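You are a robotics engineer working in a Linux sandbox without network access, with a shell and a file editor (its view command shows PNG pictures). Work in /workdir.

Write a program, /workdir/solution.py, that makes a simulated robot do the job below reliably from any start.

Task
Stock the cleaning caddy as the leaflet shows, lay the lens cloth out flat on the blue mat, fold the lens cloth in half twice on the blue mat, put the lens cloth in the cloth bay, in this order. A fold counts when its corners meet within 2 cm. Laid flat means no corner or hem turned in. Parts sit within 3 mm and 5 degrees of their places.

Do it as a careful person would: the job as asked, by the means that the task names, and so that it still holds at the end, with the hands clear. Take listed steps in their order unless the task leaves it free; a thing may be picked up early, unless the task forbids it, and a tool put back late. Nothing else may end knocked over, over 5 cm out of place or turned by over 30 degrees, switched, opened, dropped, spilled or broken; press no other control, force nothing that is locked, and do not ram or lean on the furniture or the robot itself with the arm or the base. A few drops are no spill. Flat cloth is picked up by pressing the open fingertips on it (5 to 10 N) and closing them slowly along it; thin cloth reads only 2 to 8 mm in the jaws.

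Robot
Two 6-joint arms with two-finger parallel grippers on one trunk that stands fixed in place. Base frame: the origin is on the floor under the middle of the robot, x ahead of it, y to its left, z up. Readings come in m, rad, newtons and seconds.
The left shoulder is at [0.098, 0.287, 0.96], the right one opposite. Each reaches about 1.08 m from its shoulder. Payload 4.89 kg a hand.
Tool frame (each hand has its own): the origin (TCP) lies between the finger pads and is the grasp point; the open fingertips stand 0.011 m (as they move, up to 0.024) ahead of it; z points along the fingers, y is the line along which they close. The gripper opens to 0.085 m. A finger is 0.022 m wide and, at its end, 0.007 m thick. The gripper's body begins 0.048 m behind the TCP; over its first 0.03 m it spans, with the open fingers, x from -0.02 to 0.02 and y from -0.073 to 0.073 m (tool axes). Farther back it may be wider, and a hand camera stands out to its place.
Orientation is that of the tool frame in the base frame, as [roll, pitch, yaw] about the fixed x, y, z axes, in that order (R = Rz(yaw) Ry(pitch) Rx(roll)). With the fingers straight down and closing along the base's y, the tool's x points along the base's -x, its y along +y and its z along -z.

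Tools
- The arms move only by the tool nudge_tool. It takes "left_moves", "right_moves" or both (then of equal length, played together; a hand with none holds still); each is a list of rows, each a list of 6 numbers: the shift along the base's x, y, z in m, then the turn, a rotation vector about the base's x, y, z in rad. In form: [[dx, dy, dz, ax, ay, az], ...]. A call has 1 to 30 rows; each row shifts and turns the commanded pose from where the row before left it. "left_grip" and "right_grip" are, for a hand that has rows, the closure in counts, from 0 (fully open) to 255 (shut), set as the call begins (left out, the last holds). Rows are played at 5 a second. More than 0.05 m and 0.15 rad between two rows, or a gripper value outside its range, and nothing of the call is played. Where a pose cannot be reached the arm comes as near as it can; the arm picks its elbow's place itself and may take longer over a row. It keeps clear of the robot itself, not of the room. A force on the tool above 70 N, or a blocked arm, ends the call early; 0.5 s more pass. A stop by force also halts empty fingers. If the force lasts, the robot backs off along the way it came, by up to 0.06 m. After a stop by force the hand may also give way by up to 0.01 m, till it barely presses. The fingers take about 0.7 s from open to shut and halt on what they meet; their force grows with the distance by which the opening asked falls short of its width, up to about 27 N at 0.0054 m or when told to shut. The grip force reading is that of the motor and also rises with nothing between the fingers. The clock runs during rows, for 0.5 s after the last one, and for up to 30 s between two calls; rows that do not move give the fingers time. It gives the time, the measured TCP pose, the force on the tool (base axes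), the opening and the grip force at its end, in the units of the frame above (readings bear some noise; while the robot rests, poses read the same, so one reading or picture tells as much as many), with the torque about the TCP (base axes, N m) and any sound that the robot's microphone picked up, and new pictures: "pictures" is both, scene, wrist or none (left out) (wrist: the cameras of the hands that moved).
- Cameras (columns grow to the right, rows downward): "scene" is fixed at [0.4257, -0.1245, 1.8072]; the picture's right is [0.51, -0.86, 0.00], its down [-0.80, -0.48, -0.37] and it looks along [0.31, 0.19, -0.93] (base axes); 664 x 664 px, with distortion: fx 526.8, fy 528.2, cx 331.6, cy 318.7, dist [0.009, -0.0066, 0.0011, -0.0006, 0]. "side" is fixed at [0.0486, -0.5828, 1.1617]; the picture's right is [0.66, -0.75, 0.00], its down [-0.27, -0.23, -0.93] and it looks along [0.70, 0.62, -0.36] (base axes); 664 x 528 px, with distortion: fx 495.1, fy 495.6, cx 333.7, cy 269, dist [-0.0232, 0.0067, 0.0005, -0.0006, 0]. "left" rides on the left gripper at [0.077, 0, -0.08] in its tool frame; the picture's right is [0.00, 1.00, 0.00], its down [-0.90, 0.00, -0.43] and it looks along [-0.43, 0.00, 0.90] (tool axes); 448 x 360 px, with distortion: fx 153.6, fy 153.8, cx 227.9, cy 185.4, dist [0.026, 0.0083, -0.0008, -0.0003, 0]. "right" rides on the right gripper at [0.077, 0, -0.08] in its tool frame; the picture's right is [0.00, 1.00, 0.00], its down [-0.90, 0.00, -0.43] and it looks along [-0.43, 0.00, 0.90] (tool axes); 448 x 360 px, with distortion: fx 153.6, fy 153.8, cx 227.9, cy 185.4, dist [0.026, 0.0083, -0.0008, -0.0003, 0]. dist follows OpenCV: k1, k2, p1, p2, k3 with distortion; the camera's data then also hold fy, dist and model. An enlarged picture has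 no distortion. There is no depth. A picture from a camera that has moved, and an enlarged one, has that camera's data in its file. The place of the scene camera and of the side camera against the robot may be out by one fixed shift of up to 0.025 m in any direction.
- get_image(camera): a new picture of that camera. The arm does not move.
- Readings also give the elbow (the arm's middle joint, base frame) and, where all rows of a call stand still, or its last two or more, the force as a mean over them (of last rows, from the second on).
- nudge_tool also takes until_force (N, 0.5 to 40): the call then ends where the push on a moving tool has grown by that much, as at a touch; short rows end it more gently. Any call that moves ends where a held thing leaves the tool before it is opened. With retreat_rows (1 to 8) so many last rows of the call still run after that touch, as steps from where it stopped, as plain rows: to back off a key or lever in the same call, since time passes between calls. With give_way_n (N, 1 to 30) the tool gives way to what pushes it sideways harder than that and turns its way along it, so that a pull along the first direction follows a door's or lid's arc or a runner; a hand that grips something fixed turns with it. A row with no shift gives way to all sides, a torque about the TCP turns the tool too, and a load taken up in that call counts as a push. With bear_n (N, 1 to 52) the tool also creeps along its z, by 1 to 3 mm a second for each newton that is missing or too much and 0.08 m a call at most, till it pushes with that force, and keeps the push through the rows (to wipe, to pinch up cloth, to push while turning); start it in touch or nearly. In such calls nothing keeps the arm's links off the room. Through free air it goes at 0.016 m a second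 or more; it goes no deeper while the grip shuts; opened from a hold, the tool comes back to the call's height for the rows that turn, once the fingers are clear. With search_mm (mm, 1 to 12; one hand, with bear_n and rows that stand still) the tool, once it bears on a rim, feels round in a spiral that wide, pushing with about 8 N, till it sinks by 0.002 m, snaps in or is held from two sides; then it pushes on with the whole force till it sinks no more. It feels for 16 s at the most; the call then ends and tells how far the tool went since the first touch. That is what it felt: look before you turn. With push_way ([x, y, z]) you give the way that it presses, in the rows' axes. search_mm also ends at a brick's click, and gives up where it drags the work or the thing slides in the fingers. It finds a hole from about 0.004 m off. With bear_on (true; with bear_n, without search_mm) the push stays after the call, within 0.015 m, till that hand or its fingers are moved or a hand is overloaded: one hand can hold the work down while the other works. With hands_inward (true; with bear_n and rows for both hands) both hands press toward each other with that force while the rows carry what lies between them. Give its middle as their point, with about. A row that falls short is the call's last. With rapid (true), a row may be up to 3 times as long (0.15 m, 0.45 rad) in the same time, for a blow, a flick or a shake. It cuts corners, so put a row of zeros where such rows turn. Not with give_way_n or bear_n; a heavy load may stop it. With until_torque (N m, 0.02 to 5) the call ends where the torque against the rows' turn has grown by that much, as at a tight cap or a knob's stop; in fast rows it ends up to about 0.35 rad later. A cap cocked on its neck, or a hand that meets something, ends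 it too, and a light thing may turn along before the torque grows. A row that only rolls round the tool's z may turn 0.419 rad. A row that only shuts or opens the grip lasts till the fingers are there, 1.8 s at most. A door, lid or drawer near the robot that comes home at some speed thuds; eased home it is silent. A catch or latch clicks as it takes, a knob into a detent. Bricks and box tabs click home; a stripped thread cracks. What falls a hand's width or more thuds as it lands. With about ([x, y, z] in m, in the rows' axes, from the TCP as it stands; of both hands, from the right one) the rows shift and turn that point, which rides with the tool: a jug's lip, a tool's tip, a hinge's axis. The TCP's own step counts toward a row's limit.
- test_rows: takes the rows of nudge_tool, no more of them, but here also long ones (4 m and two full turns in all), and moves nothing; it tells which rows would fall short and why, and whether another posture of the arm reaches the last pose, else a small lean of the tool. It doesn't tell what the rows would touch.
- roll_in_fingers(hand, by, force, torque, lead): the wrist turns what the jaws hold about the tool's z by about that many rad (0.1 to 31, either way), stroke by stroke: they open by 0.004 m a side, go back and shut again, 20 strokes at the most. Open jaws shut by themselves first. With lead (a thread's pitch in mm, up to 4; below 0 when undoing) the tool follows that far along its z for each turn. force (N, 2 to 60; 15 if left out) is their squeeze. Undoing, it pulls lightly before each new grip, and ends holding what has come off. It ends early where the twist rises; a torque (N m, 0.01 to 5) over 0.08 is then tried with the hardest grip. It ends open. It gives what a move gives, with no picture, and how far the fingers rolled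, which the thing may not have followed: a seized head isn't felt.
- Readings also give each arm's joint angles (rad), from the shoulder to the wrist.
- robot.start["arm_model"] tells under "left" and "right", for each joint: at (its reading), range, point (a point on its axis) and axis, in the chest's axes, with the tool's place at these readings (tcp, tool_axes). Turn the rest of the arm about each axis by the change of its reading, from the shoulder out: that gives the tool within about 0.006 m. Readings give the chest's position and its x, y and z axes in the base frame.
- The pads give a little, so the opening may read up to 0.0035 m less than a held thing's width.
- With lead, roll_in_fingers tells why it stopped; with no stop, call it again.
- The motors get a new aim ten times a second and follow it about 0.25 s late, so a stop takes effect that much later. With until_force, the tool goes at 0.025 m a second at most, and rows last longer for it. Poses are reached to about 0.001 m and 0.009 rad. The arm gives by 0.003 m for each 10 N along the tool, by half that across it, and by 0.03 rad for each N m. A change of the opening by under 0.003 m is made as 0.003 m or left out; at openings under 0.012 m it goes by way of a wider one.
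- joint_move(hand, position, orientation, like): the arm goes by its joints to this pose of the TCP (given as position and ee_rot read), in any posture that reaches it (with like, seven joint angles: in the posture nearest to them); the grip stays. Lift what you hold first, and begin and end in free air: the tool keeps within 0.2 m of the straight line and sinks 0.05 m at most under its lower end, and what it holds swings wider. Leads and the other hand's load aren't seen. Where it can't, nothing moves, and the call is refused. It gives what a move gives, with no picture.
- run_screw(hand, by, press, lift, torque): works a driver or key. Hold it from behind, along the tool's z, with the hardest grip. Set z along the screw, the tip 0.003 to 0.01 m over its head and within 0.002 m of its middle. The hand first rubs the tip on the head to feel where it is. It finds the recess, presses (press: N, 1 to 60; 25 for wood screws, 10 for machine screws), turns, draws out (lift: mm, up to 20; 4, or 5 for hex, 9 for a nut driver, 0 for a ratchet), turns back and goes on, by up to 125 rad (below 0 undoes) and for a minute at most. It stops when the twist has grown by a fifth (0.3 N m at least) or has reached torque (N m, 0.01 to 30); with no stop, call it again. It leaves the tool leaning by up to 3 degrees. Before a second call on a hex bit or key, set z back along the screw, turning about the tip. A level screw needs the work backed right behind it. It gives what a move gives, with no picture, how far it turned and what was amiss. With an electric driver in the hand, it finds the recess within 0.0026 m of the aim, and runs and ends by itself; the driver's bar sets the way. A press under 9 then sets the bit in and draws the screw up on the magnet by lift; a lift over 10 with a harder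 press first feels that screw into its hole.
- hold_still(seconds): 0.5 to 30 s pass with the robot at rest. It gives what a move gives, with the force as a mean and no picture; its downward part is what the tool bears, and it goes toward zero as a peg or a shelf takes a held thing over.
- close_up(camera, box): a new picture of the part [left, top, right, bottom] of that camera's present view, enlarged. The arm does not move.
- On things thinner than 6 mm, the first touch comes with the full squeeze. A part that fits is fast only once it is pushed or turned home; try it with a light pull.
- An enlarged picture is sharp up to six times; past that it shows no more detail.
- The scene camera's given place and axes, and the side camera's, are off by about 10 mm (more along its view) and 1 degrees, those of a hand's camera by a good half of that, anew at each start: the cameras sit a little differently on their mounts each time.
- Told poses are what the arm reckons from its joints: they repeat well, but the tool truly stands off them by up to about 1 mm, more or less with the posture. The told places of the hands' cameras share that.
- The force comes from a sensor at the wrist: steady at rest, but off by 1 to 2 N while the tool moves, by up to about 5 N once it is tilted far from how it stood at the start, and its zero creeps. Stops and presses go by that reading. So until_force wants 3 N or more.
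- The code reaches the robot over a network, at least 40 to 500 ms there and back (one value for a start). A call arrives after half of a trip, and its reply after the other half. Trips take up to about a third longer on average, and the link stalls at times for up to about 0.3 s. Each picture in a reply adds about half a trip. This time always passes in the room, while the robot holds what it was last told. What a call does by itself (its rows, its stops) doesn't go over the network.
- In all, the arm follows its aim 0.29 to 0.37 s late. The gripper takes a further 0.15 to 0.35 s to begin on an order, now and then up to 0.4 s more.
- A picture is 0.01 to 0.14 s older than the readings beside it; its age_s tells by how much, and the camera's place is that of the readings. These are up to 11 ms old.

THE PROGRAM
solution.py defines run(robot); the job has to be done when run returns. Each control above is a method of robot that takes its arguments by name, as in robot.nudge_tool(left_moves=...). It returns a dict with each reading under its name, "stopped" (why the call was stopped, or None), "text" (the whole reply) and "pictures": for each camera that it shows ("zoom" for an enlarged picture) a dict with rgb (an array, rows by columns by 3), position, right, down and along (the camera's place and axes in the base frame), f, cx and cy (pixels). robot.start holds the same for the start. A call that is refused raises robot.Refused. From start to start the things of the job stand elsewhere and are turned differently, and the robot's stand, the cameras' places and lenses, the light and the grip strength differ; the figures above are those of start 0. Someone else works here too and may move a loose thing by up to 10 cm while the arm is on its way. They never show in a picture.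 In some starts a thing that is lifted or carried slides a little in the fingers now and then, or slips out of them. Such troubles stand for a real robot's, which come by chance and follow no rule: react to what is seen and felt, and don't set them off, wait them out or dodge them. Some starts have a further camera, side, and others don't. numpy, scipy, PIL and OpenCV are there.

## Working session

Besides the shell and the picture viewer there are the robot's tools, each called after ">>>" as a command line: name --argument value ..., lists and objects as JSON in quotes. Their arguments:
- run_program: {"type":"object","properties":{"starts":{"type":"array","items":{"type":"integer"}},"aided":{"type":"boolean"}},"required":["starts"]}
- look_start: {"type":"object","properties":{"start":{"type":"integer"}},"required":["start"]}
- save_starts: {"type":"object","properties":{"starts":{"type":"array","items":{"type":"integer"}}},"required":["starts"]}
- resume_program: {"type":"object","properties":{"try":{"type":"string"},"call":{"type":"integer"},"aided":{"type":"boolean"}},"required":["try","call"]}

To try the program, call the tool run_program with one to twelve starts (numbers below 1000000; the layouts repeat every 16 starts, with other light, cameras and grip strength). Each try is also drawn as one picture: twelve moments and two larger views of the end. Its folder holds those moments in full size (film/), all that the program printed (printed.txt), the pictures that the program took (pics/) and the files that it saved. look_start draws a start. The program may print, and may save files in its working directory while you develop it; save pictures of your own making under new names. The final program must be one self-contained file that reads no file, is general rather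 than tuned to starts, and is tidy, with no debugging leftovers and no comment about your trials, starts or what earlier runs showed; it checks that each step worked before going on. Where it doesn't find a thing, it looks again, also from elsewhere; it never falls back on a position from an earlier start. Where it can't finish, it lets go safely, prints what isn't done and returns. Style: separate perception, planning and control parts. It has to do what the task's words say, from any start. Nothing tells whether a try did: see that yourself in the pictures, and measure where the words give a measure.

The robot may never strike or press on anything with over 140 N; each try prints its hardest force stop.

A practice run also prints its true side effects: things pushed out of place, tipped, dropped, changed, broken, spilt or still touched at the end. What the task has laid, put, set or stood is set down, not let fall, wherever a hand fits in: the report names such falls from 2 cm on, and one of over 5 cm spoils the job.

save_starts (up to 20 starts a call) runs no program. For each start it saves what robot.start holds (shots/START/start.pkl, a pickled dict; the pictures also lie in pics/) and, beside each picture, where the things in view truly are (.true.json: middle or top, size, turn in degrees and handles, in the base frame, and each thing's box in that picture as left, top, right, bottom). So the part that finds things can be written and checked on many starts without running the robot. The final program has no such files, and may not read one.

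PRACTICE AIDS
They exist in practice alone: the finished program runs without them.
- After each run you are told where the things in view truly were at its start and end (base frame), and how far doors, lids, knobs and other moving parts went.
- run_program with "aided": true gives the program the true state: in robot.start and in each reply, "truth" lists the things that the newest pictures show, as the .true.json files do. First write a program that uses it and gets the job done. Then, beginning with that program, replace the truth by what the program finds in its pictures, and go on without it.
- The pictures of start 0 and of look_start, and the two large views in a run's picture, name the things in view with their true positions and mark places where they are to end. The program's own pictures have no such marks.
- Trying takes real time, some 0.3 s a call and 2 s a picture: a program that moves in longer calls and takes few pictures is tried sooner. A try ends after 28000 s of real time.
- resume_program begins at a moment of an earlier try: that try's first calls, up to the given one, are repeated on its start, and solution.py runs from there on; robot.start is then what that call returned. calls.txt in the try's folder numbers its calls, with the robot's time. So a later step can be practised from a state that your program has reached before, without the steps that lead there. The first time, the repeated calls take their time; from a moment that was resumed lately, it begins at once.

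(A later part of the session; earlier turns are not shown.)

```bash
cd /workdir && cat src/a_head.py src/b_things.py src/c_geom.py src/h_cloth.py src/m_arm.py src/s_control.py dev/cb.py dev/dbg.py
```

```text
"""Stock the cleaning caddy, lay the lens cloth flat, fold it twice and put it in the cloth bay.

The file has five parts: the things of the job, geometry, perception, planning, and control with the job's steps.
"""
from dataclasses import dataclass, field, replace
from functools import cache, cached_property, partial
from itertools import product

import cv2
import numpy as np
from scipy.ndimage import maximum_filter1d, uniform_filter1d
from scipy.optimize import least_squares
from scipy.sparse import csgraph, csr_matrix
from scipy.spatial.transform import Rotation

# ---------------------------------------------------------------- the robot and the things of the job

HANDS = ("left", "right")
SIDE = {"left": 1, "right": -1}
UPPER_ARM, FOREARM = 0.425, 0.392
STROKE = 0.085          # the widest opening of the jaws
FINGER = 0.022          # a finger's width
TIP = 0.023             # the shut fingertips, ahead of the TCP
PAD_END = 0.0095        # the end of an open pad's face, ahead of the TCP
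MOUNT_ERROR = {"scene": [0.015, 0.015, 0.02] + [0.015] * 3,
               "left": [0.005] * 3 + [0.008] * 3,
               "right": [0.005] * 3 + [0.008] * 3}

BENCH_HEIGHT = 0.74     # a first guess; the height that counts is measured
MAT = 0.38
MAT_THICKNESS = 0.002
LEAFLET = [(x, y, 0.3) for x in (0.235, 0.4) for y in (-0.3, 0.3)]    # its room behind the mat
CLOTH = 0.30
CLOTH_THICKNESS = 0.0025

CADDY = (0.20, 0.33)    # its own y runs from the cloth bay to the wells
CADDY_HEIGHT = 0.030
BAY = (0.192, 0.1895)
BAY_MIDDLE = -0.0663
BAY_FLOOR = 0.004
WELL_DEPTH = 0.025


@dataclass(frozen=True)
class Kind:
    """A part for the caddy. Its shape is a stack of convex pieces, each a colour and rings of (height, radius)."""
    name: str
    well: tuple             # its place in the caddy's frame, as the leaflet shows it
    pieces: tuple
    grip_height: float      # of the fingertips over its foot
    grip_width: float
    length: float = 0.0     # of a box, along its own y; the radii are then half its thickness

    @property
    def height(self):
        return self.pieces[-1][1][-1][0]

    @property
    def radius(self):
        return max(radius for _, rings in self.pieces for _, radius in rings)


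def bottle(colour):
    return ((colour, ((0, 0.018), (0.029, 0.018))), ("white", ((0.029, 0.018), (0.060, 0.018))),
            (colour, ((0.060, 0.018), (0.064, 0.018), (0.075, 0.010))), ("white", ((0.075, 0.010), (0.091, 0.0097))))


KINDS = (   # in the leaflet's order
    Kind("air blower", (0.064, 0.131), (
        ("red", ((0.006, 0.018), (0.015, 0.022), (0.028, 0.024), (0.048, 0.024), (0.060, 0.0225), (0.074, 0.0155),
                 (0.0835, 0.006))), ("black", ((0.0835, 0.004), (0.122, 0.0015)))), 0.086, 0.007),
    Kind("rinse bottle", (0.0, 0.133), bottle("white"), 0.036, 0.036),
    Kind("lens cleaner bottle", (-0.066, 0.133), bottle("blue"), 0.036, 0.036),
    Kind("loupe", (0.028, 0.071), (
        ("black", ((0, 0.021), (0.030, 0.021), (0.038, 0.016))), ("black", ((0.038, 0.016), (0.0545, 0.0158))),
        ("glass", ((0.0545, 0.0115), (0.055, 0.0115)))), 0.036, 0.032),
    Kind("lens brush", (-0.024, 0.071), (
        ("orange", ((0, 0.012), (0.051, 0.012), (0.060, 0.009))), ("metal", ((0.060, 0.009), (0.070, 0.009))),
        ("grey", ((0.070, 0.009), (0.088, 0.012), (0.094, 0.0105)))), 0.034, 0.024),
    Kind("swab tube", (-0.072, 0.071), (
        ("green", ((0, 0.015), (0.030, 0.015))), ("white", ((0.030, 0.015), (0.062, 0.015))),
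        ("green", ((0.062, 0.015), (0.070, 0.015))), ("white", ((0.070, 0.0155), (0.084, 0.0153)))), 0.046, 0.031),
    Kind("lens tissue pack", (0.0783, 0.0645), (("purple", ((0, 0.011), (0.072, 0.011))),), 0.040, 0.022, 0.056),
)


# ---------------------------------------------------------------- geometry

AHEAD, LEFT, UP = np.eye(3)


def turn(vector):
    return Rotation.from_rotvec(np.asarray(vector, float)).as_matrix()


def about_z(angle):
    c, s = np.cos(angle), np.sin(angle)
    return np.array([[c, -s, 0.0], [s, c, 0.0], [0.0, 0.0, 1.0]])


def heading(angle):
    return np.array([np.cos(angle), np.sin(angle), 0.0])


def bearing(vector):
    return np.arctan2(vector[1], vector[0])


def wrap(angle, half=np.pi):
    return (angle + half) % (2 * half) - half


def norm(vector):
    return np.linalg.norm(vector, axis=-1)


def unit(vector):
    vector = np.asarray(vector, float)
    return vector / np.maximum(norm(vector), 1e-12)[..., None]


def at(point, z):
    """The point's x and y at height z."""
    return np.array([point[0], point[1], z])


def placed(points, pose, z=0.0):
    """Points of a thing's own frame in the base frame; pose is (x, y, yaw)."""
    return np.asarray(points, float) @ about_z(pose[2]).T + [pose[0], pose[1], z]


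def local(points, pose, z=0.0):
    return (np.asarray(points, float) - [pose[0], pose[1], z]) @ about_z(pose[2])


def circle(x, y, radius, z, count):
    angles = np.arange(count) * 2 * np.pi / count
    return np.column_stack([x + radius * np.cos(angles), y + radius * np.sin(angles), np.full(count, z)])


def rectangle(x, y, size, z):
    return np.array([[x + i * size[0] / 2, y + j * size[1] / 2, z] for i, j in ((-1, -1), (1, -1), (1, 1), (-1, 1))])


def along_outline(corners, step):
    """Points spread along a closed polygon, and its direction at each."""
    points, directions = [], []
    for a, b in zip(corners, np.roll(corners, -1, axis=0)):
        count = max(1, int(round(norm(b - a) / step)))
        points.append(a + np.outer((np.arange(count) + 0.5) / count, b - a))
        directions.append(np.tile(unit(b - a), (count, 1)))
    return np.vstack(points), np.vstack(directions)

# ---------------------------------------------------------------- perception: the cloth

class Plan:
    """A view laid out on a level plane, a millimetre a cell; rows run along x and columns along y."""
    CELL = 0.001

    def __init__(self, view, middle, radius):
        steps = np.arange(-radius, radius, self.CELL)
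        self.origin = middle - [radius, radius, 0]
        pixels = view.pixel(middle + np.stack(np.meshgrid(steps, steps, [0], indexing="ij"), axis=-1)[:, :, 0])
        self.rgb = view.sample(pixels) * view.shows(pixels)[..., None]

    def points(self, cells):
        return self.origin + self.CELL * np.column_stack([cells, np.zeros(len(cells))])


def yellow(rgb):
    red, green, blue = np.moveaxis(cv2.GaussianBlur(rgb, (0, 0), 1.0), -1, 0)
    return ((np.minimum(red, green) - blue) / (red + green + blue + 20) > 0.15) & (green > 0.68 * red)


def evenly(outline, step):
    """A closed outline, smoothed, counter-clockwise and with its points one step apart."""
    outline = uniform_filter1d(outline, 3, axis=0, mode="wrap")
    if np.cross(outline, np.roll(outline, -1, axis=0))[:, 2].sum() < 0:
        outline = outline[::-1]
    closed = np.vstack([outline, outline[:1]])
    lengths = np.r_[0, np.cumsum(norm(np.diff(closed, axis=0)))]
    return np.column_stack([np.interp(np.arange(0, lengths[-1], step), lengths, c) for c in closed.T])


@dataclass
class Corner:
    """A sharp place of the cloth's outline."""
    point: np.ndarray
    inward: float       # the direction that halves it
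    angle: float
    notch: float        # how sharply the outline bends in beside it, as it does where one layer lies across another
    side: int           # 1 if the notch follows it counter-clockwise round the cloth, else -1
    unfolded: np.ndarray    # the shift that would take it back over the next edge, if that is the fold of its flap

    @property
    def turned(self):
        return self.notch > 0.6


class Cloth:
    """The cloth as it shows from above: its outline, and the lines of shade that folds draw on it."""
    STEP = 0.002

    def __init__(self, plan, cells):
        self.outline = evenly(plan.points(cells), self.STEP)
        mask = cv2.fillPoly(np.zeros(plan.rgb.shape[:2], np.uint8), [cells[:, ::-1].astype(np.int32)], 1)
        self.middle = plan.points(np.argwhere(mask)).mean(axis=0)
        self.spread = mask.sum() * plan.CELL ** 2 / CLOTH ** 2
        inner = cv2.erode(mask, np.ones((5, 5), np.uint8)).astype(np.float32)
        light = np.log(plan.rgb[..., :2].mean(axis=-1) + 10).astype(np.float32) * inner
        fine, coarse = (cv2.GaussianBlur(light, (0, 0), size) / (cv2.GaussianBlur(inner, (0, 0), size) + 1e-6) for size in (2, 12))
        self.shade = (coarse - fine) * inner
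        self.folds = plan.points(np.argwhere(self.shade > 0.07))

    def bends(self, length):
        """How far the outline turns at each point, over a length to either side; above 0 at a corner, below at a notch."""
        count = round(length / self.STEP)
        before, after = self.outline - np.roll(self.outline, count, axis=0), np.roll(self.outline, -count, axis=0) - self.outline
        return wrap(bearing(after.T) - bearing(before.T))

    def at(self, index):
        return np.take(self.outline, index, axis=0, mode="wrap")

    @cached_property
    def tips(self):
        """The outline's sharp places, as indices."""
        bends = self.bends(0.01)
        return np.flatnonzero((bends > 0.8) & (bends == maximum_filter1d(bends, 11, mode="wrap")))

    def corner(self, index):
        bends = self.bends(0.008)
        runs = {side: 1 + ((side * (self.tips - index) - 1) % len(self.outline)).min() for side in (1, -1)}
        notches = {side: -np.take(bends, index + side * np.arange(min(runs[side], 13)), mode="wrap").min() for side in runs}
        side = max(notches, key=notches.get)
        point, end = self.at(index), index - side * min(runs[-side], 75)
        across = np.cross(UP, unit(self.at(end - side * 40) - self.at(end - side * 5)))
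        before, after = (unit(self.at(index + k * 5) - self.at(index + k)) for k in (-1, 1))
        return Corner(point, bearing(before + after), np.arccos(before @ after), notches[side], side,
                      2 * across * ((self.at(end - side * 5) - point) @ across))

    @cached_property
    def corners(self):
        """The four points of the outline that span the most, as indices in the outline's order."""
        hull = np.sort(cv2.convexHull(self.outline[:, :2].astype(np.float32), returnPoints=False)[:, 0])
        points = self.outline[hull]
        ways = points[None] - points[:, None]
        areas = np.cross(ways[:, :, None], ways[:, None])[..., 2]
        a, b = np.unravel_index(np.ptp(areas, axis=2).argmax(), ways.shape[:2])
        return np.sort(hull[[a, b, areas[a, b].argmin(), areas[a, b].argmax()]])

    @cached_property
    def sides(self):
        """The outline from each of the four corners to the next."""
        ends = [*self.corners, self.corners[0] + len(self.outline)]
        return [self.at(range(a, b + 1)) for a, b in zip(ends, ends[1:])]

    def side(self, direction):
        """The side that faces a direction."""
        return max(self.sides, key=lambda side: side.mean(axis=0) @ direction)

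    def bulge(self, direction):
        """How far the middle of that side stands out from the line between its corners."""
        side = self.side(direction)
        return (side[len(side) // 2] - (side[0] + side[-1]) / 2) @ direction

    @cached_property
    def size(self):
        """The short and the long side of the smallest rectangle round it."""
        return np.sort(cv2.minAreaRect(self.outline[:, :2].astype(np.float32))[1])

    @property
    def flat(self):
        return self.spread > 0.9 and len(self.folds) < 300 and min(norm(side[0] - side[-1]) for side in self.sides) > 0.275

    def folded(self, times):
        """Whether the outline is that of the cloth folded in half so many times."""
        excess = self.size - CLOTH / np.array([2, times])
        return -0.02 < excess.min() and excess.max() < 0.026 and self.spread * CLOTH ** 2 > 0.8 * self.size.prod()

    def unmoved(self, view, point):
        """Whether another view shows the cloth's edge near a point at the same place."""
        inward = np.cross(UP, unit(np.roll(self.outline, -3, axis=0) - np.roll(self.outline, 3, axis=0)))
        near, seen = norm(self.outline - point) < 0.06, yellow(view.rgb)
        inner, outer = (np.clip(view.pixel((self.outline + offset * inward)[near]), 0, view.size - 1).astype(int) for offset in (0.012, -0.015))
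        log('   unmoved %.2f %.2f'%(seen[inner[:, 1], inner[:, 0]].mean(), seen[outer[:, 1], outer[:, 0]].mean()))
        return seen[inner[:, 1], inner[:, 0]].mean() - seen[outer[:, 1], outer[:, 0]].mean() > 0.25

    def edge(self, point, direction):
        """Where the way from a point along a direction last leaves the cloth."""
        offsets = self.outline - point
        aside = abs(offsets @ np.cross(UP, direction))
        return point + direction * (offsets @ direction)[aside <= max(self.STEP, aside.min())].max()


def find_cloth(view, z):
    """The largest yellow patch that a view shows, taken to lie at a height, or None."""
    patches = blobs(yellow(view.rgb), 150)
    if not patches:
        return None
    points = view.on_plane(patches[0], z)
    plan = Plan(view, (points.min(axis=0) + points.max(axis=0)) / 2, min(0.3, np.ptp(points, axis=0).max() / 2 + 0.02))
    patches = blobs(yellow(plan.rgb), 1500)
    return Cloth(plan, patches[0][:, ::-1]) if patches else None


def find_corners(views, z):
    """The corners of the cloth that show in both of two views, each at its own height."""
    seen = []
    for view in views:
        cloth = find_cloth(view, z)
        seen.append([cloth.corner(index) for index in cloth.tips if view.shows(view.pixel(cloth.at(index)), 10)] if cloth else [])
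    corners = []
    for a, b in product(*seen):
        rays = np.column_stack([views[0].place - a.point, b.point - views[1].place])
        shares = np.linalg.lstsq(rays, b.point - a.point, rcond=None)[0]
        point = a.point + shares[0] * rays[:, 0]
        miss = norm(rays @ shares - b.point + a.point)
        if miss < 0.004 and abs(wrap(a.inward - b.inward)) < 0.5 and -0.02 < point[2] - z < 0.05:
            corners.append(replace(max(a, b, key=lambda corner: corner.notch), point=point,
                                   inward=a.inward + wrap(b.inward - a.inward) / 2, angle=(a.angle + b.angle) / 2))
    return corners


# ---------------------------------------------------------------- planning: poses and reach

FINGERS_DOWN = np.diag([-1.0, 1.0, -1.0])


@dataclass
class Pose:
    """A hand's pose: fingers down, turned by yaw (0: closing along y, camera toward the robot), then leant."""
    position: np.ndarray
    yaw: float
    lean: np.ndarray = field(default_factory=lambda: np.zeros(3))

    @property
    def axes(self):
        return turn(self.lean) @ about_z(self.yaw) @ FINGERS_DOWN

    @property
    def tip(self):
        return self.position + TIP * self.axes[:, 2]

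    def shifted(self, shift):
        return Pose(self.position + shift, self.yaw, self.lean)

    def raised(self, height):
        return self.shifted(UP * height)

    def toward(self, other, share):
< truncated lines 351-357 >
...n)) * angle


def arm_root(hand):
    return np.array([0.06, 0.42 * SIDE[hand], 0.96])


def arm_bearing(hand, point):
    """The direction of the arm's plane when its wrist stands over the point."""
    way = (np.asarray(point)[:2] - arm_root(hand)[:2])
    return bearing(way) + SIDE[hand] * np.arcsin(min(1.0, 0.134 / norm(way)))


def usable_yaw(hand, point, yaw):
    """The same turn of the hand, counted from the middle of the wrist's range."""
    middle = arm_bearing(hand, point)
    return middle + wrap(yaw - middle)


def wrist_joints(hand, pose):
    """The forearm's end, the two wrist joints after it, and the direction of the arm's plane."""
    fingers = pose.axes[:, 2]
    second = pose.position - 0.242 * fingers
    plane = heading(arm_bearing(hand, second))
    across = np.cross(UP, plane)
    first = second - 0.1 * unit(np.cross(fingers, across))
    return first + 0.134 * SIDE[hand] * across, first, second, plane


def stretch(hand, pose):
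    """How far the arm is stretched in a pose: 1 with a straight elbow."""
    return norm(wrist_joints(hand, pose)[0] - arm_root(hand)) / (UPPER_ARM + FOREARM)


def arm_balls(hand, pose):
    """Middles and radii of balls that fill the arm from the elbow to the fingers."""
    end, first, second, plane = wrist_joints(hand, pose)
    way = end - arm_root(hand)
    length = norm(way)
    along = min(UPPER_ARM, (UPPER_ARM ** 2 - FOREARM ** 2 + length ** 2) / (2 * length))
    elbow = arm_root(hand) + unit(way) * along + np.cross(unit(way), np.cross(UP, plane)) * np.sqrt(UPPER_ARM ** 2 - along ** 2)
    x, y, z = pose.axes.T
    links = ((elbow, end, 0.05), (end, first + 0.1 * (first - end), 0.05), (first, second + 0.2 * (second - first), 0.05),
             (second, pose.position - 0.1 * z, 0.045), (pose.position - 0.07 * z - 0.05 * y, pose.position - 0.07 * z + 0.05 * y, 0.025),
             (pose.position - 0.08 * z, pose.position - 0.08 * z + 0.08 * x, 0.03))
    return np.vstack([np.linspace(a, b, 6) for a, b, _ in links]), np.repeat([radius for _, _, radius in links], 6)


def arms_apart(poses):
    """The gap between the two arms in these poses."""
    (left, left_radii), (right, right_radii) = (arm_balls(hand, poses[hand]) for hand in HANDS)
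    return (norm(left[:, None] - right) - left_radii[:, None] - right_radii).min()


def overwound(hand, pose):
    """How far a pose's yaw lies beyond the wrist's range."""
    roll = pose.yaw - bearing(wrist_joints(hand, pose)[3])
    return roll - np.clip(roll, -2.98, 2.98)


def in_reach(hand, pose):
    return stretch(hand, pose) < 0.975 and not overwound(hand, pose)


def tips_at(hand, tip, yaw, lean=(0.0, 0.0, 0.0), level=False):
    """The pose with the shut fingertips at a point, leant back only as far as the arm's reach demands.

    With `level` the added lean keeps both fingertips at one height.
    """
    back = arm_bearing(hand, tip)
    if level:
        back += wrap(yaw - back, np.pi / 2)
    for angle in np.arange(0, 1.45, 0.02):
        pose = Pose(np.asarray(tip, float), yaw, np.asarray(lean, float) + leaning(-heading(back), angle))
        pose = pose.shifted(-TIP * pose.axes[:, 2])
        if stretch(hand, pose) < 0.975:
            break
    return pose


def tip_setback(opening):
    """How far the fingertips stand behind their shut place at this opening."""
    return 0.011 * (opening / STROKE) ** 2.7


def parked(hand):
    return Pose(np.array([0.42, 0.5 * SIDE[hand], 1.05]), 0.0)


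# ---------------------------------------------------------------- control: hands and cameras

class Trouble(Exception):
    """A step that did not work and cannot be put right."""


class Body:
    """The robot's hands and cameras, with their newest readings."""

    def __init__(self, robot):
        self.robot = robot
        self.readings = dict(robot.start)
        self.mounts = {camera: np.zeros(6) for camera in MOUNT_ERROR}
        self.first_views = {camera: self.view(camera) for camera in self.mounts}

    def note(self, reply):
        self.readings.update({key: value for key, value in reply.items() if key.startswith(HANDS)})
        return reply

    def state(self, hand):
        axes = Rotation.from_euler("xyz", self.readings[hand + "_ee_rot"]).as_matrix()
        return HandState(np.array(self.readings[hand + "_position"], float), axes, self.opening(hand))

    def pose(self, hand):
        state = self.state(hand)
        across = np.cross(-UP, state.axes[:, 2])
        lean = unit(across) * np.arctan2(norm(across), -state.axes[2, 2])
        yaw = bearing(-(turn(-lean) @ state.axes)[:, 0])
        return Pose(state.position, usable_yaw(hand, state.position, yaw), lean)

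    def tip(self, hand):
        return self.pose(hand).tip

    def opening(self, hand):
        return self.readings[hand + "_opening"]

    def force(self, hand):
        return np.array(self.readings[hand + "_force"], float)

    def view(self, camera, point=None, radius=None):
        """A new picture; with a point, an enlarged one of what lies within the radius round it."""
        hand = self.state(camera) if camera in HANDS else None
        if point is None:
            picture = self.robot.get_image(camera=camera)["pictures"][camera]
        else:
            first = self.first_views[camera]
            if hand:
                point = first.hand.position + first.hand.axes @ hand.axes.T @ (point - hand.position)
            picture = self.robot.close_up(camera=camera, box=first.box(point, radius))["pictures"]["zoom"]
        return View(picture, self.mounts[camera], hand)

    def play(self, rows, openings=None, **options):
        """Play rows for one hand or both; gives the reason if they were stopped."""
        grips = {hand + "_grip": int(np.clip(round(255 * (1 - opening / STROKE)), 0, 255))
                 for hand, opening in (openings or {}).items()}
        for first in range(0, max(map(len, rows.values())), 30):
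            moves = {hand + "_moves": np.asarray(part[first:first + 30], float).tolist() for hand, part in rows.items()}
            reply = self.note(self.robot.nudge_tool(**moves, **grips, **options))
            if reply["stopped"]:
                return reply["stopped"]
        return None

    def rows_for(self, ways, step, spin):
        """Rows that take each hand through its list of poses, the hands in time with each other."""
        rows = {hand: [] for hand in ways}
        now = {hand: self.pose(hand) for hand in ways}
        for poses in zip(*ways.values()):
            goal = dict(zip(ways, poses))
            count = int(max(max(norm(goal[h].position - now[h].position) / step,
                                np.hypot(goal[h].yaw - now[h].yaw, norm(goal[h].lean - now[h].lean)) / spin)
                            for h in ways)) + 1
            for hand in ways:
                between = [now[hand].toward(goal[hand], k / count) for k in range(count + 1)]
                rows[hand] += [np.r_[b.position - a.position, Rotation.from_matrix(b.axes @ a.axes.T).as_rotvec()]
                               for a, b in zip(between, between[1:])]
            now = goal
        return rows

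    def move(self, ways, openings=None, step=0.045, spin=0.14, rest=0, **options):
        """Take the hands through their poses; gives the reason if they did not get there."""
        rows = self.rows_for(ways, step, spin)
        stopped = self.play({hand: part + [np.zeros(6)] * rest for hand, part in rows.items()}, openings, **options)
        if not stopped and any(norm(self.pose(hand).position - ways[hand][-1].position) > 0.015 for hand in ways):
            return "the arm fell short"
        return stopped

    def shift(self, shifts, count, openings=None, **options):
        rows = {hand: [np.r_[np.asarray(shift, float) / count, 0, 0, 0]] * count for hand, shift in shifts.items()}
        return self.play(rows, openings, **options)

    def stay(self, hands, count=1, openings=None, **options):
        return self.shift({hand: np.zeros(3) for hand in hands}, count, openings, **options)

    def jaws(self, openings):
        return self.stay(openings, 1, openings)

    def park(self, hands=HANDS):
        """Up, and back to where the arms hide nothing from the scene camera."""
        ways = {}
        for hand in hands:
            now = self.pose(hand)
            ways[hand] = [tips_at(hand, at(now.tip, max(now.tip[2], 0.93)), now.yaw, now.lean), parked(hand)]
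        return self.move(ways)

def level(bench): return bench.mat[3]+CLOTH_THICKNESS
NS=[0]
def look(b,bench,tag,z=None,M=None):
    b.park(); z=z or level(bench)
    c=find_cloth(b.view('scene'),z); v=b.view('scene',c.middle,0.26); c=find_cloth(v,z); cl(tag)
    K=c.outline[c.corners]; T=own()
    log('   spread %.3f'%c.spread,'chords',np.array([norm(s[0]-s[-1]) for s in c.sides]),'rect',np.round(cv2.minAreaRect(c.outline[:,:2].astype(np.float32))[1],3),'folds',len(c.folds),'gaps',np.round([norm(T[i]-T[j])*1000 for i,j in ((0,3),(1,2),(0,1),(2,3),(0,2),(1,3))]),'err',np.array([norm((T-k)[:,:2]).min() for k in K])*1000)
    M=bench.point(0,0) if M is None else M; im=topview(v,M,0.25).copy()
    for k in T: cv2.circle(im,(int((M[1]+.25-k[1])*1000),int((M[0]+.25-k[0])*1000)),4,(255,0,0),1)
    NS[0]+=1; cv2.imwrite('t%d%s.png'%(NS[0],tag),im[:,:,::-1]); return c
def rise(b,d=np.zeros(3)): b.move({h:[b.pose(h).shifted(d*0.01+UP*0.03),tips_at(h,b.tip(h)+UP*0.09,b.pose(h).yaw,b.pose(h).lean)] for h in HANDS},step=0.02)
def spots(c,side,inside,aside):
    out=[]
    for k,e in ((side[0],unit(side[-1]-side[0])),(side[-1],unit(side[0]-side[-1]))):
        n=np.cross(UP,unit(side[-1]-side[0]))
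        p=c.edge(k+e*0.03+n*max(inside,0.02),-e)+e*aside
        out.append(c.edge(p,-n)+n*inside)
    return out
def side_toward(c,d): return max(c.sides,key=lambda s:s.mean(0)@d)
def wpic(b,h,tag,r=0.05):
    NS[0]+=1; save('w%d%s'%(NS[0],tag),b.view(h,b.tip(h),r))
def peek(b,tag,P,rad=0.25,z=0.745):
    v=b.view('scene',at(P,z),rad*1.1); cl(tag); im=topview(v,P,rad,z).copy()
    for j,k in enumerate(own()): cv2.putText(im,'ABCD'[j],(int((P[1]+rad-k[1])*250/rad)-4,int((P[0]+rad-k[0])*250/rad)+4),0,0.4,(255,0,0),1)
    NS[0]+=1; cv2.imwrite('t%d%s.png'%(NS[0],tag),im[:,:,::-1]); return v
def setup(robot,clear=True,caddy=False):
    robot=Spy(robot); b=Body(robot); bench=Bench(b); M=TRUTH['blue mat']['top']; bench.mat=np.array([M[0],M[1],0,M[2]])
    b.move({'right':[parked('right')],'left':[Pose(np.array([0.55,0.45,1.0]),0.0)]},step=0.14,rapid=True); b.view('scene')
    if clear:
        ps=[TRUTH[k.name] for k in KINDS if k.name in TRUTH and TRUTH[k.name]['centre'][1]<own()[0][1]+0.07]
        for t in sorted(ps,key=lambda t:t['centre'][0]):
            P=np.array(t['centre']); P[2]-=0.024*('blower' in t['name']); y=wrap(np.radians(t['yaw'])+np.pi/2,np.pi/2) if 'tissue' in t['name'] else 0.0
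            p=tips_at('left',at(P,P[2]+0.003),y); b.move({'left':[p.raised(0.12),p.raised(0.1),p]},{'left':0.065},step=0.12,spin=0.4,rapid=True); b.jaws({'left':0})
            b.move({'left':[p.raised(0.13),Pose(np.array([0.48,P[1]+0.05,0.93]),y)]},step=0.14,rapid=True); b.jaws({'left':0.065})
    return b,bench,int(os.getcwd().split('start')[-1])
PAR={}
def cors(cs,views):
    T=own(); log('[%d %.0f] corners'%(CLOCK[1],CLOCK[0]))
    for c in cs:
        j=norm(T-c.point).argmin(); log('    ',c.point,'in %.0f ang %.0f notch %.2f side %d'%(np.degrees(c.inward),np.degrees(c.angle),c.notch,c.side),c.unfolded[:2],'ABCD'[j],np.round((c.point-T[j])*1000,1) if norm(c.point-T[j])<0.02 else '')

def shot(bench,c):
    v=VIEWS[-1][2]; T=own(); NS[0]+=1
    tag='r1' if c.spread>0.7 else 'f1' if c.folded(1) else ('f2' if bench.caddy is None or caddy_gap(bench.caddy.pose,c.middle[None])>0 else 're') if c.folded(2) else 'x'
    cl(tag); log('   spread %.3f'%c.spread,'chords',np.array([norm(s[0]-s[-1]) for s in c.sides]),'size',c.size,'folds',len(c.folds),'gaps',np.round([norm(T[i]-T[j])*1000 for i,j in ((0,3),(1,2),(0,1),(2,3),(0,2),(1,3))]),'bulge %.3f %.3f'%(c.bulge(-AHEAD),c.bulge(AHEAD)))
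    M=c.middle; r=0.24 if c.size[1]>0.2 else 0.13; im=topview(v,M,r).copy()
    for j,k in enumerate(T): cv2.circle(im,(int((M[1]+r-k[1])*250/r),int((M[0]+r-k[0])*250/r)),4,((255,0,0),(0,160,0),(0,0,0),(255,0,255))[j],1)
    cv2.imwrite('t%d%s.png'%(NS[0],tag),im[:,:,::-1])

import builtins, os, pickle, time
np.set_printoptions(precision=4, suppress=True, linewidth=170)
_log=open('log.txt','w')
def log(*a): builtins.print(*a,file=_log,flush=True)
def variant(): return int(os.getcwd().split('start')[-1].split('_')[0])//16
TRUTH={}; CLOCK=[0,0]
class Spy:
    def __init__(s,r): s._r=r; s.start=r.start; s.Refused=r.Refused; s._n(r.start)
    limit=staticmethod(lambda x:0)
    def _n(s,x):
        for t in x.get('truth') or []: TRUTH[t['name']]=t
        if 'clock' in x: CLOCK[0]=x['clock']
        if x.get('stopped') and 'as much as was asked' not in x['stopped']: log('   [%d %.0f] stopped:'%(CLOCK[1],CLOCK[0]),x['stopped'][:100])
        s.limit(x)
        s.text=x.get('text','')
        if 'short' in s.text and not x.get('stopped'): log('   [%d] text:'%CLOCK[1],s.text[:400].replace('\n',' '))
        return x
    def __getattr__(s,n):
        f=getattr(s._r,n)
        def g(**k): CLOCK[1]+=1; return s._n(f(**k))
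        return g
def own(): return np.array(TRUTH['lens cloth']['own_corners'])
def cl(tag=''):
    t=TRUTH['lens cloth']; log('[%d %.0f]'%(CLOCK[1],CLOCK[0]),tag,'cloth',t['own_corners'],t.get('lies_open'),t.get('top_z'))
def save(name,v): cv2.imwrite(name+'.png',v.rgb[:,:,::-1].astype(np.uint8))
def topview(v,P,rad,z=0.744,n=500):
    a=np.linspace(rad,-rad,n); X,Y=np.meshgrid(P[0]+a,P[1]+a,indexing='ij')
    return v.sample(v.pixel(np.stack([X,Y,X*0+z],-1))).astype(np.uint8)
def top(b,name,P,rad=0.25):
    v=b.view('scene',P,rad*1.2); cl(name); cv2.imwrite(name+'.png',topview(v,P,rad)[:,:,::-1])
def wz(b,name,h='left'): save(name,b.view(h,b.tip(h),0.05))
def err(p,tag):
    t=TRUTH[p.kind.name]; log('[%d %.0f]'%(CLOCK[1],CLOCK[0]),tag,p.kind.name,'%.2f'%p.score,np.round((p.foot+p.axes[:,2]*p.kind.height/2-t['centre'])*1000,1),'tilt',t['tilt'])
def cad(b,tag,goal=None):
    t=TRUTH['cleaning caddy']; c=b.caddy
    log('[%d %.0f]'%(CLOCK[1],CLOCK[0]),tag,'caddy %.2f'%c.score,c.pose,'top %.4f'%c.top,'err',np.round((c.pose[:2]-t['centre'][:2])*1000,1),round(np.degrees(c.pose[2])-t['yaw'],1),goal)
VIEWS=[]
_view=Body.view
def _v(self,camera,*a):
    v=_view(self,camera,*a); VIEWS.append((CLOCK[1],camera,v,dict(TRUTH))); return v
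Body.view=_v
def dump(bench=None):
    out=[dict(call=c,camera=k,rgb=v.rgb.astype(np.uint8),position=v.told_place,right=v.told_axes[:,0],down=v.told_axes[:,1],along=v.told_axes[:,2],f=v.focal[0],fy=v.focal[1],cx=v.centre[0]+.5,cy=v.centre[1]+.5,dist=v.dist,mount=v.mount,hand=v.hand and (v.hand.position,v.hand.axes,v.hand.opening),truth=t) for c,k,v,t in VIEWS]
    pickle.dump(dict(views=out,mat=bench and bench.mat),open('views.pkl','wb'))
```

```bash
cd /workdir && cat src/t_stock.py; cat mg.py; ls runs/036_start78 runs/036_start78/pics | head -80
```

```text
# ---------------------------------------------------------------- the job: getting to know the bench

DOWN = [0.0, 0.0, -1.0]


class Bench:
    """What is known of the things on the bench, and the looks that bring it up to date."""

    def __init__(self, body):
        self.body = body
        self.mat = None
        self.caddy = None
        self.loose = {}
        self.stocked = []
        self.fallen = set()
        self.heap = np.zeros((0, 3))

    @property
    def height(self):
        return self.mat[3] - MAT_THICKNESS

    def point(self, x, y, z=0.0):
        """A point given from the middle of the mat."""
        return placed([x, y, z], self.mat, self.mat[3])

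    def on_bench(self, point):
        x, y, _ = local(point, self.mat)
        return -0.25 < x < 0.3 and abs(y) < 0.8

    def obstacles(self, without=None):
        parts = [*self.loose.values(), *map(self.caddy.seated, self.stocked)]
        return [part for part in parts if part.kind is not without]

    def floor(self, point):
        """The height of the bench or the mat at a point."""
        return self.mat[3] if abs(local(point, self.mat)[:2]).max() < MAT / 2 else self.height

    def relief(self, without=None):
        shapes = [points for part in self.obstacles(without) for _, points in part.pieces()]
        shapes += [placed(rectangle(0, 0, (MAT, MAT), 0), self.mat, self.mat[3]), placed(LEAFLET, self.mat, self.height),
                   placed(rectangle(0, 0, CADDY, 0), self.caddy.pose, self.caddy.top), self.heap]
        return Relief(self.mat, filter(len, shapes))

    def free_spots(self, near, relief):
        """Level places with room round them, the nearest to a point first."""
        spots = [self.point(x, y) for x in np.arange(-0.1, 0.11, 0.025) for y in np.arange(-0.1, 0.56, 0.025)
                 if abs(y - MAT / 2) > 0.03]
        spots = [at(spot, self.floor(spot)) for spot in spots
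                 if relief.lack(np.vstack([circle(*spot[:2], radius, spot[2] + 0.003, 24) for radius in (0.02, 0.045, 0.07)])) < 0]
        return sorted(spots, key=lambda spot: norm(spot - near))

    def measure(self):
        """Find the mat, and from it and the fingers how the cameras truly sit."""
        body = self.body
        for _ in range(3):
            body.park()
            self.mat = find_mat(body.view("scene"))
            if self.mat is None:
                continue
            views = [body.view("scene", self.point(0, 0), 0.3)]
            for x, y, z, yaw in ((-0.12, 0.22, 0.26, -1.4), (-0.1, 0.17, 0.22, 0.0), (-0.1, 0.14, 0.22, 1.4)):
                body.move({hand: [Pose(self.point(x, SIDE[hand] * y, z), SIDE[hand] * yaw)] for hand in HANDS},
                          {hand: STROKE for hand in HANDS}, rest=1)
                views += [body.view(hand) for hand in HANDS]
            if calibrate(views, self.mat, body.mounts) > 0.12:
                return
        raise Trouble("the blue mat was not found")

    def look_for_caddy(self):
        body = self.body
        body.park()
        for attempt in range(3):
            rough = search_caddy(body.view("scene"), self.point(0, -0.25), (0.22, 0.45), self.mat[3] + CADDY_HEIGHT - 0.001, self.stocked)
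            caddy = fit_caddy(rough, body.view("scene", rough.point(0, 0), 0.22), 0.004, self.stocked)
            if caddy.score > 0.7:
                self.caddy = caddy
                return
            view = self.look_down("right", self.point(-0.1, -0.2 * attempt))
            caddy = search_caddy(view, self.point(0, -0.25), (0.22, 0.45), rough.top, self.stocked)
            body.park()
            if caddy.score > 0.6:
                self.caddy = caddy
                return
        raise Trouble("the caddy was not found")

    def look_down(self, hand, point, yaw=np.pi * 0.9):
        """A hand's picture of the bench round a point, from high above it."""
        self.body.move({hand: [tips_at(hand, at(point, self.height + 0.25), SIDE[hand] * -yaw)]}, {hand: STROKE}, rest=1)
        return self.body.view(hand)

    def check_caddy(self, view):
        """Bring the caddy's pose up to date from a hand's view; tells whether it was seen."""
        caddy = fit_caddy(self.caddy, view, 0.008, self.stocked)
        if caddy.score < 0.45:
            caddy = search_caddy(view, self.caddy.pose, (0.13, 0.13), self.caddy.top, self.stocked)
        if caddy.score >= 0.45:
            self.caddy = caddy
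        return caddy.score >= 0.45

    def look_for_parts(self):
        """Find all parts that are not in their wells: by the scene camera, then from the hand."""
        body = self.body
        body.park()
        self.loose = {}
        for look in (lambda: body.view("scene", self.point(-0.02, 0.4), 0.3),
                     lambda: body.view("scene", self.point(0, 0), 0.3),
                     lambda: self.look_down("left", self.point(-0.1, 0.15)),
                     lambda: self.look_down("left", self.point(-0.1, 0.45)),
                     lambda: self.look_down("left", self.point(0.0, 0.3), 0.0)):
            view = look()
            self.find_parts([kind for kind in KINDS if kind not in self.stocked and kind not in self.loose], view)
            if len(self.loose) + len(self.stocked) == len(KINDS):
                return

    def find_parts(self, kinds, view):
        """Search a view for parts, the plainest first, each keeping the others off its place."""
        for kind in sorted(kinds, key=lambda kind: (kind in self.fallen, sum(colour == "white" for colour, _ in kind.pieces))):
            others = self.obstacles(kind)

            def free(spot, in_caddy):
                return (self.on_bench(spot) and (caddy_gap(self.caddy.pose, spot[None]) < 0) == in_caddy
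                        and all(part.distance(at(spot, part.middle[2])) > 0.008 for part in others))

            ways = [(self.height, False, False)]
            if kind in self.fallen:
                ways += [(self.height, False, True), *product((self.caddy.top, self.caddy.top - WELL_DEPTH), [True], (False, True))]
            parts = [search(kind, view, floor, partial(free, in_caddy=in_caddy), lying) for floor, in_caddy, lying in ways]
            part = min(filter(None, parts), key=worst_last, default=None)
            if part and part.score > SURE:
                beside = caddy_gap(self.caddy.pose, part.middle[None]) > 0
                self.loose[kind] = replace(part, foot=part.foot + UP * beside * (self.floor(part.middle) - self.height))
                err(self.loose[kind],'found')

    def look_for_heap(self):
        view = self.body.view("scene")
        outlines = blobs(view.likeness("yellow") > 0.6, 300)
        if outlines:
            self.heap = view.on_plane(outlines[0], self.height + 0.008) + UP * 0.008


# ---------------------------------------------------------------- the job: stocking the caddy

def at_height(pose, z):
    return pose.raised(z - pose.position[2])


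def move_caddy(body, bench, goal, slack):
    """Take the caddy with the right hand and bring it to a pose: the empty one is lifted, the full one is drawn."""
    def plan():
        found = plan_drag("right", bench.caddy, caddy_route(bench.caddy.pose, goal, bench.mat), bench.stocked, bench.obstacles())
        if found is None:
            raise Trouble("no grip on the caddy is free")
        return found

    for _ in range(8):
        before = bench.caddy
        if norm((before.pose - goal)[:2]) < slack and abs(wrap(before.pose[2] - goal[2])) < 5 * slack:
            return
        (first, *_), _, opening = plan()
        body.move({"right": [tips_at("right", first.tip + UP * 0.13, first.yaw, first.lean)]}, {"right": opening}, rest=1)
        if bench.check_caddy(body.view("right")) and norm((bench.caddy.pose - before.pose)[:2]) < 0.01:
            poses, width, opening = plan()
            body.move({"right": [poses[0].raised(0.03)]}, {"right": opening}, step=0.03)
            if not body.move({"right": poses[:1]}, until_force=8):
                body.jaws({"right": 0.0})
                if abs(body.opening("right") - width) < 0.005:
                    lift = 0.012 if not bench.stocked else 0.001 if bench.floor(before.point(0, 0)) > bench.height else 0.006
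                    body.move({"right": [poses[0].raised(lift)]}, step=0.006)
                    log('lifted',body.force('right'),body.readings['right_wrist_torque'],CLOCK)
                    body.move({"right": [pose.raised(lift) for pose in poses[1:]]}, step=0.032, spin=0.13, until_force=20)
                    log('dragged',body.force('right'),body.readings['right_wrist_torque'],body.opening('right'),CLOCK)
                    body.move({"right": [at_height(body.pose("right"), poses[0].position[2] + 0.001)]}, until_force=9)
                body.jaws({"right": opening})
            body.move({"right": [body.pose("right").raised(0.03)]})
        bench.look_for_caddy()
        cad(bench,'after drag',goal)
    raise Trouble("the caddy could not be brought to its place")


class Grasp:
    """A part in the left hand, watched by that hand's camera."""

    def __init__(self, body, part):
        self.body, self.kind = body, part.kind
        state = body.state("left")
        self.part = replace(part, foot=part.foot - state.axes[:, 1] * part.in_frame(state).middle[1])
        self.held = self.part.in_frame(state)
        self.first_view = self.look()

    def look(self):
        return self.body.view("left", self.body.tip("left"), 0.07)

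    def holds(self):
        """Whether the part is still in the fingers; finds how it sits there."""
        if self.body.opening("left") < 0.0015:
            return False
        self.held = slippage(self.part, self.first_view, self.look())
        err(replace(self.held.carried(self.body.state('left')),score=self.held.score),'  held %.1f deg %s'%(np.degrees(np.arccos(min(1,self.held.carried(self.body.state('left')).axes[2,2]))),(self.held.middle-self.part.in_frame(self.first_view.hand).middle).round(3)))
        return self.held.score > 0.3

    def let_go(self, play):
        """Open a little and rise clear of the part."""
        body = self.body
        body.jaws({"left": body.opening("left") + 2 * play})
        top = self.held.carried(body.state("left")).middle[2] + self.kind.height / 2
        body.move({"left": [body.pose("left").raised(max(0.03, top + 0.02 - body.tip("left")[2]))]}, step=0.03, rest=1)


def hover_over(body, bench, pose, opening):
    """Go over all that stands on the bench to a place above a pose."""
    ceiling = max(0.1 + bench.height, *(part.middle[2] + part.kind.height / 2 for part in bench.obstacles())) + 0.025
    way = [tips_at("left", at(p.tip, max(ceiling, p.tip[2])), p.yaw, p.lean) for p in (body.pose("left"), pose)]
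    return body.move({"left": way}, {"left": opening}, rest=1)


def take_part(body, bench, kind):
    """Grip a part with the left hand. Gives the grasp and the hand's turn at the well, or None if it was not there."""
    part, obstacles = bench.loose[kind], bench.obstacles(kind)
    if part.upright:
        plan = plan_transfer("left", part, bench.caddy.seated(kind), obstacles)
    else:
        plan = plan_pick_up("left", part, obstacles, bench.relief(kind))
    if plan is None:
        raise Trouble(f"the {kind.name} or its well is out of reach")
    opening = plan.width + 0.014
    hover_over(body, bench, plan.grip if part.upright else Pose(part.middle, plan.grip.yaw), opening if part.upright else STROKE)
    seen = locate(part, body.view("left", part.middle, 0.075), 0.012)
    err(seen,'seen'); log('  plan',plan.grip.yaw,pitch_of(plan.grip),plan.put_yaw,hand_clearance(plan.grip,opening,obstacles))
    if seen.score < SURE:
        bench.fallen.add(kind)
        return None
    turning = seen.axes @ part.axes.T
    grip = Pose(seen.foot + turning @ (plan.grip.position - part.foot), plan.grip.yaw + bearing(turning[:, 0]), turning @ plan.grip.lean)
    way = [at_height(grip, body.pose("left").position[2] - 0.012), grip]
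    if kind in bench.fallen:
        body.move({"left": way[:1]}, {"left": opening})
        body.move({"left": way[1:]}, until_force=6)
    else:
        body.move({"left": way}, step=0.025)
    body.jaws({"left": 0.0})
    log('  grip',body.opening('left'),plan.width,body.readings['left_finger_force'],body.force('left'),body.pose('left').position-grip.position)
    if abs(body.opening("left") - plan.width) > 0.005 or norm(body.pose("left").position - grip.position) > 0.008:
        body.jaws({"left": opening})
        body.move({"left": way[:1]}, step=0.03)
        return None
    del bench.loose[kind]
    return Grasp(body, seen), plan.put_yaw


def carry(body, bench, grasp, goal):
    """Bring the held part over the pose that `goal` gives for it, with a look at it before the caddy and at the end."""
    for _ in range(4):
        held, relief = grasp.held, bench.relief()
        way = carry_way("left", held, body.opening("left"), body.pose("left"), goal(held), relief)
        apart = [caddy_gap(bench.caddy.pose, pose.position[None]) > 0.07 for pose in way]
        leg = way[:apart.index(False)] if apart[1] and not apart[-1] else way
        log('  way',[int(1000*(held.carried(p).middle[2]-held.kind.height/2-bench.height)) for p in leg])
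        stopped = body.move({"left": leg}, step=0.03, rest=1)
        if not grasp.holds():
            return False
        if not stopped and leg is way and norm(goal(grasp.held).position - goal(held).position) < 0.01:
            return True
    return False


def set_down(body, bench, grasp):
    """Put the held part on a free place of the bench."""
    relief, now = bench.relief(), body.pose("left")
    spots = bench.free_spots(now.position, relief)

    def goal(held):
        return plan_set_down("left", held, now, spots, relief) or at_height(now, bench.height + 0.03)

    log('  set down',goal(grasp.held))
    carry(body, bench, grasp, goal)
    put_down_here(body, bench, grasp)


def put_down_here(body, bench, grasp):
    if body.opening("left") > 0.0015:
        body.move({"left": [at_height(body.pose("left"), bench.height + 0.015)]}, until_force=4)
    grasp.let_go(0.007)
    bench.fallen.add(grasp.kind)


def put_part(body, bench, grasp, yaw):
    """Carry the held part to its well and stand it in; tells whether it went home."""
    kind = grasp.kind

    def home(held):
        turning = wrap(bench.caddy.pose[2] + np.pi / 2 - yaw, np.pi / 2) if kind.length else 0.0
        return standing_up(held, bench.caddy.seated(kind).foot, yaw + turning)

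    def short():
        return body.pose("left").position[2] - home(grasp.held).position[2]

    for _ in range(2):
        if not carry(body, bench, grasp, home):
            put_down_here(body, bench, grasp)
            return False
        bench.check_caddy(body.view("left"))
        cad(bench,'  wrist')
        goal = home(grasp.held)
        if hand_clearance(goal, body.opening("left") + 0.008, bench.obstacles()) < 0:
            break
        body.move({"left": [at_height(goal, body.pose("left").position[2] - 0.005), goal.raised(WELL_DEPTH + 0.008)]}, step=0.015)
        body.move({"left": [goal.raised(-0.005)]}, until_force=6)
        log('  depth left',body.pose('left').position-goal.position,body.force('left'))
        if short() > WELL_DEPTH - 0.006:
            body.stay(["left"], 3, bear_n=8, search_mm=6, push_way=DOWN)
            log('  searched',body.pose('left').position-goal.position,body.force('left'))
        if short() < WELL_DEPTH - 0.006:
            felt_home = abs(short()) < 0.004 and grasp.holds() and abs(short()) < 0.004
            grasp.let_go(0.004)
            seat = bench.caddy.seated(kind)
            seen = locate(seat, body.view("left", seat.middle, 0.075), 0.004)
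            err(seen,'  seated %s'%felt_home)
            if seen.score > (0.25 if felt_home else 0.4):
                bench.stocked.append(kind)
                return True
            bench.fallen.add(kind)
            return False
        body.move({"left": [body.pose("left").raised(HEADROOM)]}, step=0.01)
    set_down(body, bench, grasp)
    return False


def stock_part(body, bench, kind):
    for _ in range(9):
        part = bench.loose.get(kind)
        if part and part.upright and norm(part.foot - bench.caddy.seated(kind).foot) < 0.004:
            bench.stocked.append(bench.loose.pop(kind).kind)
            return
        taken = part and take_part(body, bench, kind)
        if taken and taken[1] is None:
            set_down(body, bench, taken[0])
        elif taken and put_part(body, bench, *taken):
            return
        elif not part:
            bench.fallen.add(kind)
        log('AGAIN',kind.name)
        bench.look_for_caddy()
        bench.look_for_parts()
    raise Trouble(f"the {kind.name} is not in its well")


def stock_caddy(body, bench):
    """Bring the caddy within the left hand's reach, stock it, and draw it off the mat."""
    bench.look_for_caddy()
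    bench.look_for_heap()
    bench.look_for_parts()
    occupied = np.vstack([bench.heap] + [part.ring(0, part.kind.radius) for part in bench.loose.values()])
    move_caddy(body, bench, stocking_place(bench.mat, occupied), 0.02)
    for kind in KINDS:
        stock_part(body, bench, kind)
    bench.look_for_caddy()
    move_caddy(body, bench, np.array([*bench.point(-0.04, -0.4)[:2], bench.mat[2] - np.pi / 2]), 0.025)

#!/usr/bin/env python3
"""mg.py out size perrow pattern dirs... : grid"""
import sys,cv2,numpy as np,glob,re,os
out,H,per,pat=sys.argv[1],int(sys.argv[2]),int(sys.argv[3]),sys.argv[4]; ims=[]
for d in sys.argv[5:]:
  for d in sorted(glob.glob('runs/'+d+'*')):
    for f in sorted([f for f in glob.glob(d+'/[tw][0-9]*.png') if re.search(pat,os.path.basename(f))],key=lambda f:int(re.search(r'/[tw](\d+)',f)[1])):
        i=cv2.imread(f)
        if i.shape[1]>i.shape[0]: k=(i.shape[1]-i.shape[0])//2; i=i[:,k:k+i.shape[0]]
        i=cv2.resize(i,(H,H),interpolation=cv2.INTER_AREA); cv2.putText(i,d[5:].replace('_start','/')+' '+os.path.basename(f)[1:-4],(3,14),0,0.45,(255,0,255),1); ims.append(i)
ims+=[ims[0]*0]*(-len(ims)%per)
cv2.imwrite(out,np.vstack([np.hstack(ims[k:k+per]) for k in range(0,len(ims),per)]))
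runs/036_start78:
calls.txt
film
film.png
log.txt
pics
printed.txt
solution.py
t11held.png
t12f2.png
t13f3.png
t1x.png
t2r1.png
t5drag.png
t6mid.png
t7held.png
t8f1.png
views.pkl
w10f2L.png
w3f1R.png
w4f1L.png
w9f2R.png

runs/036_start78/pics:
000_left.json
000_left.png
000_right.json
000_right.png
000_scene.json
000_scene.png
000_side.json
000_side.png
001_scene.json
001_scene.png
002_left.json
002_left.png
003_right.json
003_right.png
005_scene.json
005_scene.png
038_scene.json
038_scene.png
039_zoom.json
039_zoom.png
041_left.json
041_left.png
042_right.json
042_right.png
045_left.json
045_left.png
046_right.json
046_right.png
048_left.json
048_left.png
049_right.json
049_right.png
052_scene.json
052_scene.png
053_zoom.json
053_zoom.png
056_zoom.json
056_zoom.png
058_zoom.json
058_zoom.png
060_zoom.json
060_zoom.png
063_zoom.json
063_zoom.png
078_scene.json
078_scene.png
079_zoom.json
079_zoom.png
082_zoom.json
082_zoom.png
084_zoom.json
084_zoom.png
104_scene.json
104_scene.png
105_zoom.json
105_zoom.png
```

```bash
cd /workdir && python3 mg.py v/a.png 370 4 'mid|held|f1.png|f2.png|f[12][RL]' 036_start78 036_start34; grep -E "^GAP|PINCH|stopped:|scooped|tips|seen|far moved|widths" runs/036_start78/log.txt runs/036_start34/log.txt | cut -d: -f2- | cut -c1-220
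```

```text
GAP r1       D-A (-296   5 -15) C-B (-300  -2   1)
   seen [array([-2., -4.,  1.]), array([-1.,  0., -1.]), array([ -8.,  -4., -14.]), array([-3.,  1., -0.])]
PINCH [0.0025, 0.0025] rel right tip B [273. -12. -17.] C [ 0. -8. -0.] left D [-2.  9. -0.]
   far moved [array([-118.,    9.,    6.]), array([-125.,   -3.,   -1.])] seen [array([-4., -5., -6.]), array([-3.,  1.,  1.])]
widths 0.282 0.280
   tips [array([0.796 , 0.069 , 0.7564]), array([ 0.7914, -0.2106,  0.7574])] [array([-0.0337,  0.3432]), array([0.0061, 0.4996])]
GAP f1rel    D-A (-18  -2  16) C-B ( -1   3  12)
GAP f1       D-A (-12   0  11) C-B (  0   3  10)
   seen [array([3., 2., 3.]), array([-7., -0.,  0.])]
PINCH [0.0022, 0.0032] rel right tip B [ 6. -1.  1.] C [11. -0. 11.] left D [118. 266.  -7.]
widths 0.107 0.100
   tips [array([0.7084, 0.0383, 0.7642]), array([0.8102, 0.042 , 0.7599])] [array([ 0.0158, -0.4507]), array([0.0005, 0.002 ])]
GAP f2rel    D-A (-14   1   9) C-A (-31   8  -1) B-A (-36  -9  18) max xy 37 xyz 41
GAP f2       D-A (-13   1   9) C-A (-31   8  -2) B-A (-37  -7  16) max xy 38 xyz 41
scooped [0.0043, 0.0032]
GAP hang     D-A (  7   0  10) C-A (  5  -7  27) B-A ( 37 -18  51) max xy 41 xyz 66
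GAP f3       D-A (-12  -2   9) C-A (-25 -10   1) B-A (-35 -27  16) max xy 44 xyz 47
GAP r1       D-A (-296  -7  -5) C-B (-302  -7  -2)
   seen [array([-1., -3.,  1.]), array([ 1.,  0., -2.]), array([-3., -6., -4.]), array([-1.,  3., -4.])]
PINCH [0.0023, 0.0023] rel right tip B [271. -10. -13.] C [ -1. -15.   5.] left D [-0. 12.  1.]
   far moved [array([-120.,   10.,    0.]), array([-127.,   -7.,    4.])] seen [array([-3., -6., -0.]), array([-1.,  3., -4.])]
widths 0.267 0.278
   tips [array([0.8427, 0.0761, 0.7536]), array([ 0.8403, -0.1954,  0.7545])] [array([0.002 , 0.0016]), array([-0.0021, -0.0066])]
GAP f1rel    D-A (-19  -5  14) C-B ( -3   3  11)
GAP f1       D-A (-15  -4  10) C-B (  2   3   4)
   seen [array([ 5.,  4., -1.]), array([-6., -3.,  1.])]
PINCH [0.0037, 0.0032] rel right tip B [13. -1. -1.] C [15. -2. 12.] left D [109. 270.  -8.]
widths 0.109 0.103
   tips [array([0.7543, 0.0471, 0.7639]), array([0.8576, 0.0527, 0.7604])] [array([ 0.0252, -0.4483]), array([ 0.1551, -0.0275])]
GAP f2rel    D-A (-14  -2   3) C-A ( -6  -3   8) B-A (-10 -31  20) max xy 33 xyz 38
GAP f2       D-A (-14  -2   3) C-A ( -6  -3   8) B-A (-10 -30  22) max xy 32 xyz 39
scooped [0.0103, 0.0037]
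GAP hang     D-A (  8  23  40) C-A ( 15  29  42) B-A ( 32   7  54) max xy 33 xyz 63
GAP f3       D-A (-37  17   0) C-A (-40  30   1) B-A (-46   6  21) max xy 50 xyz 51
```

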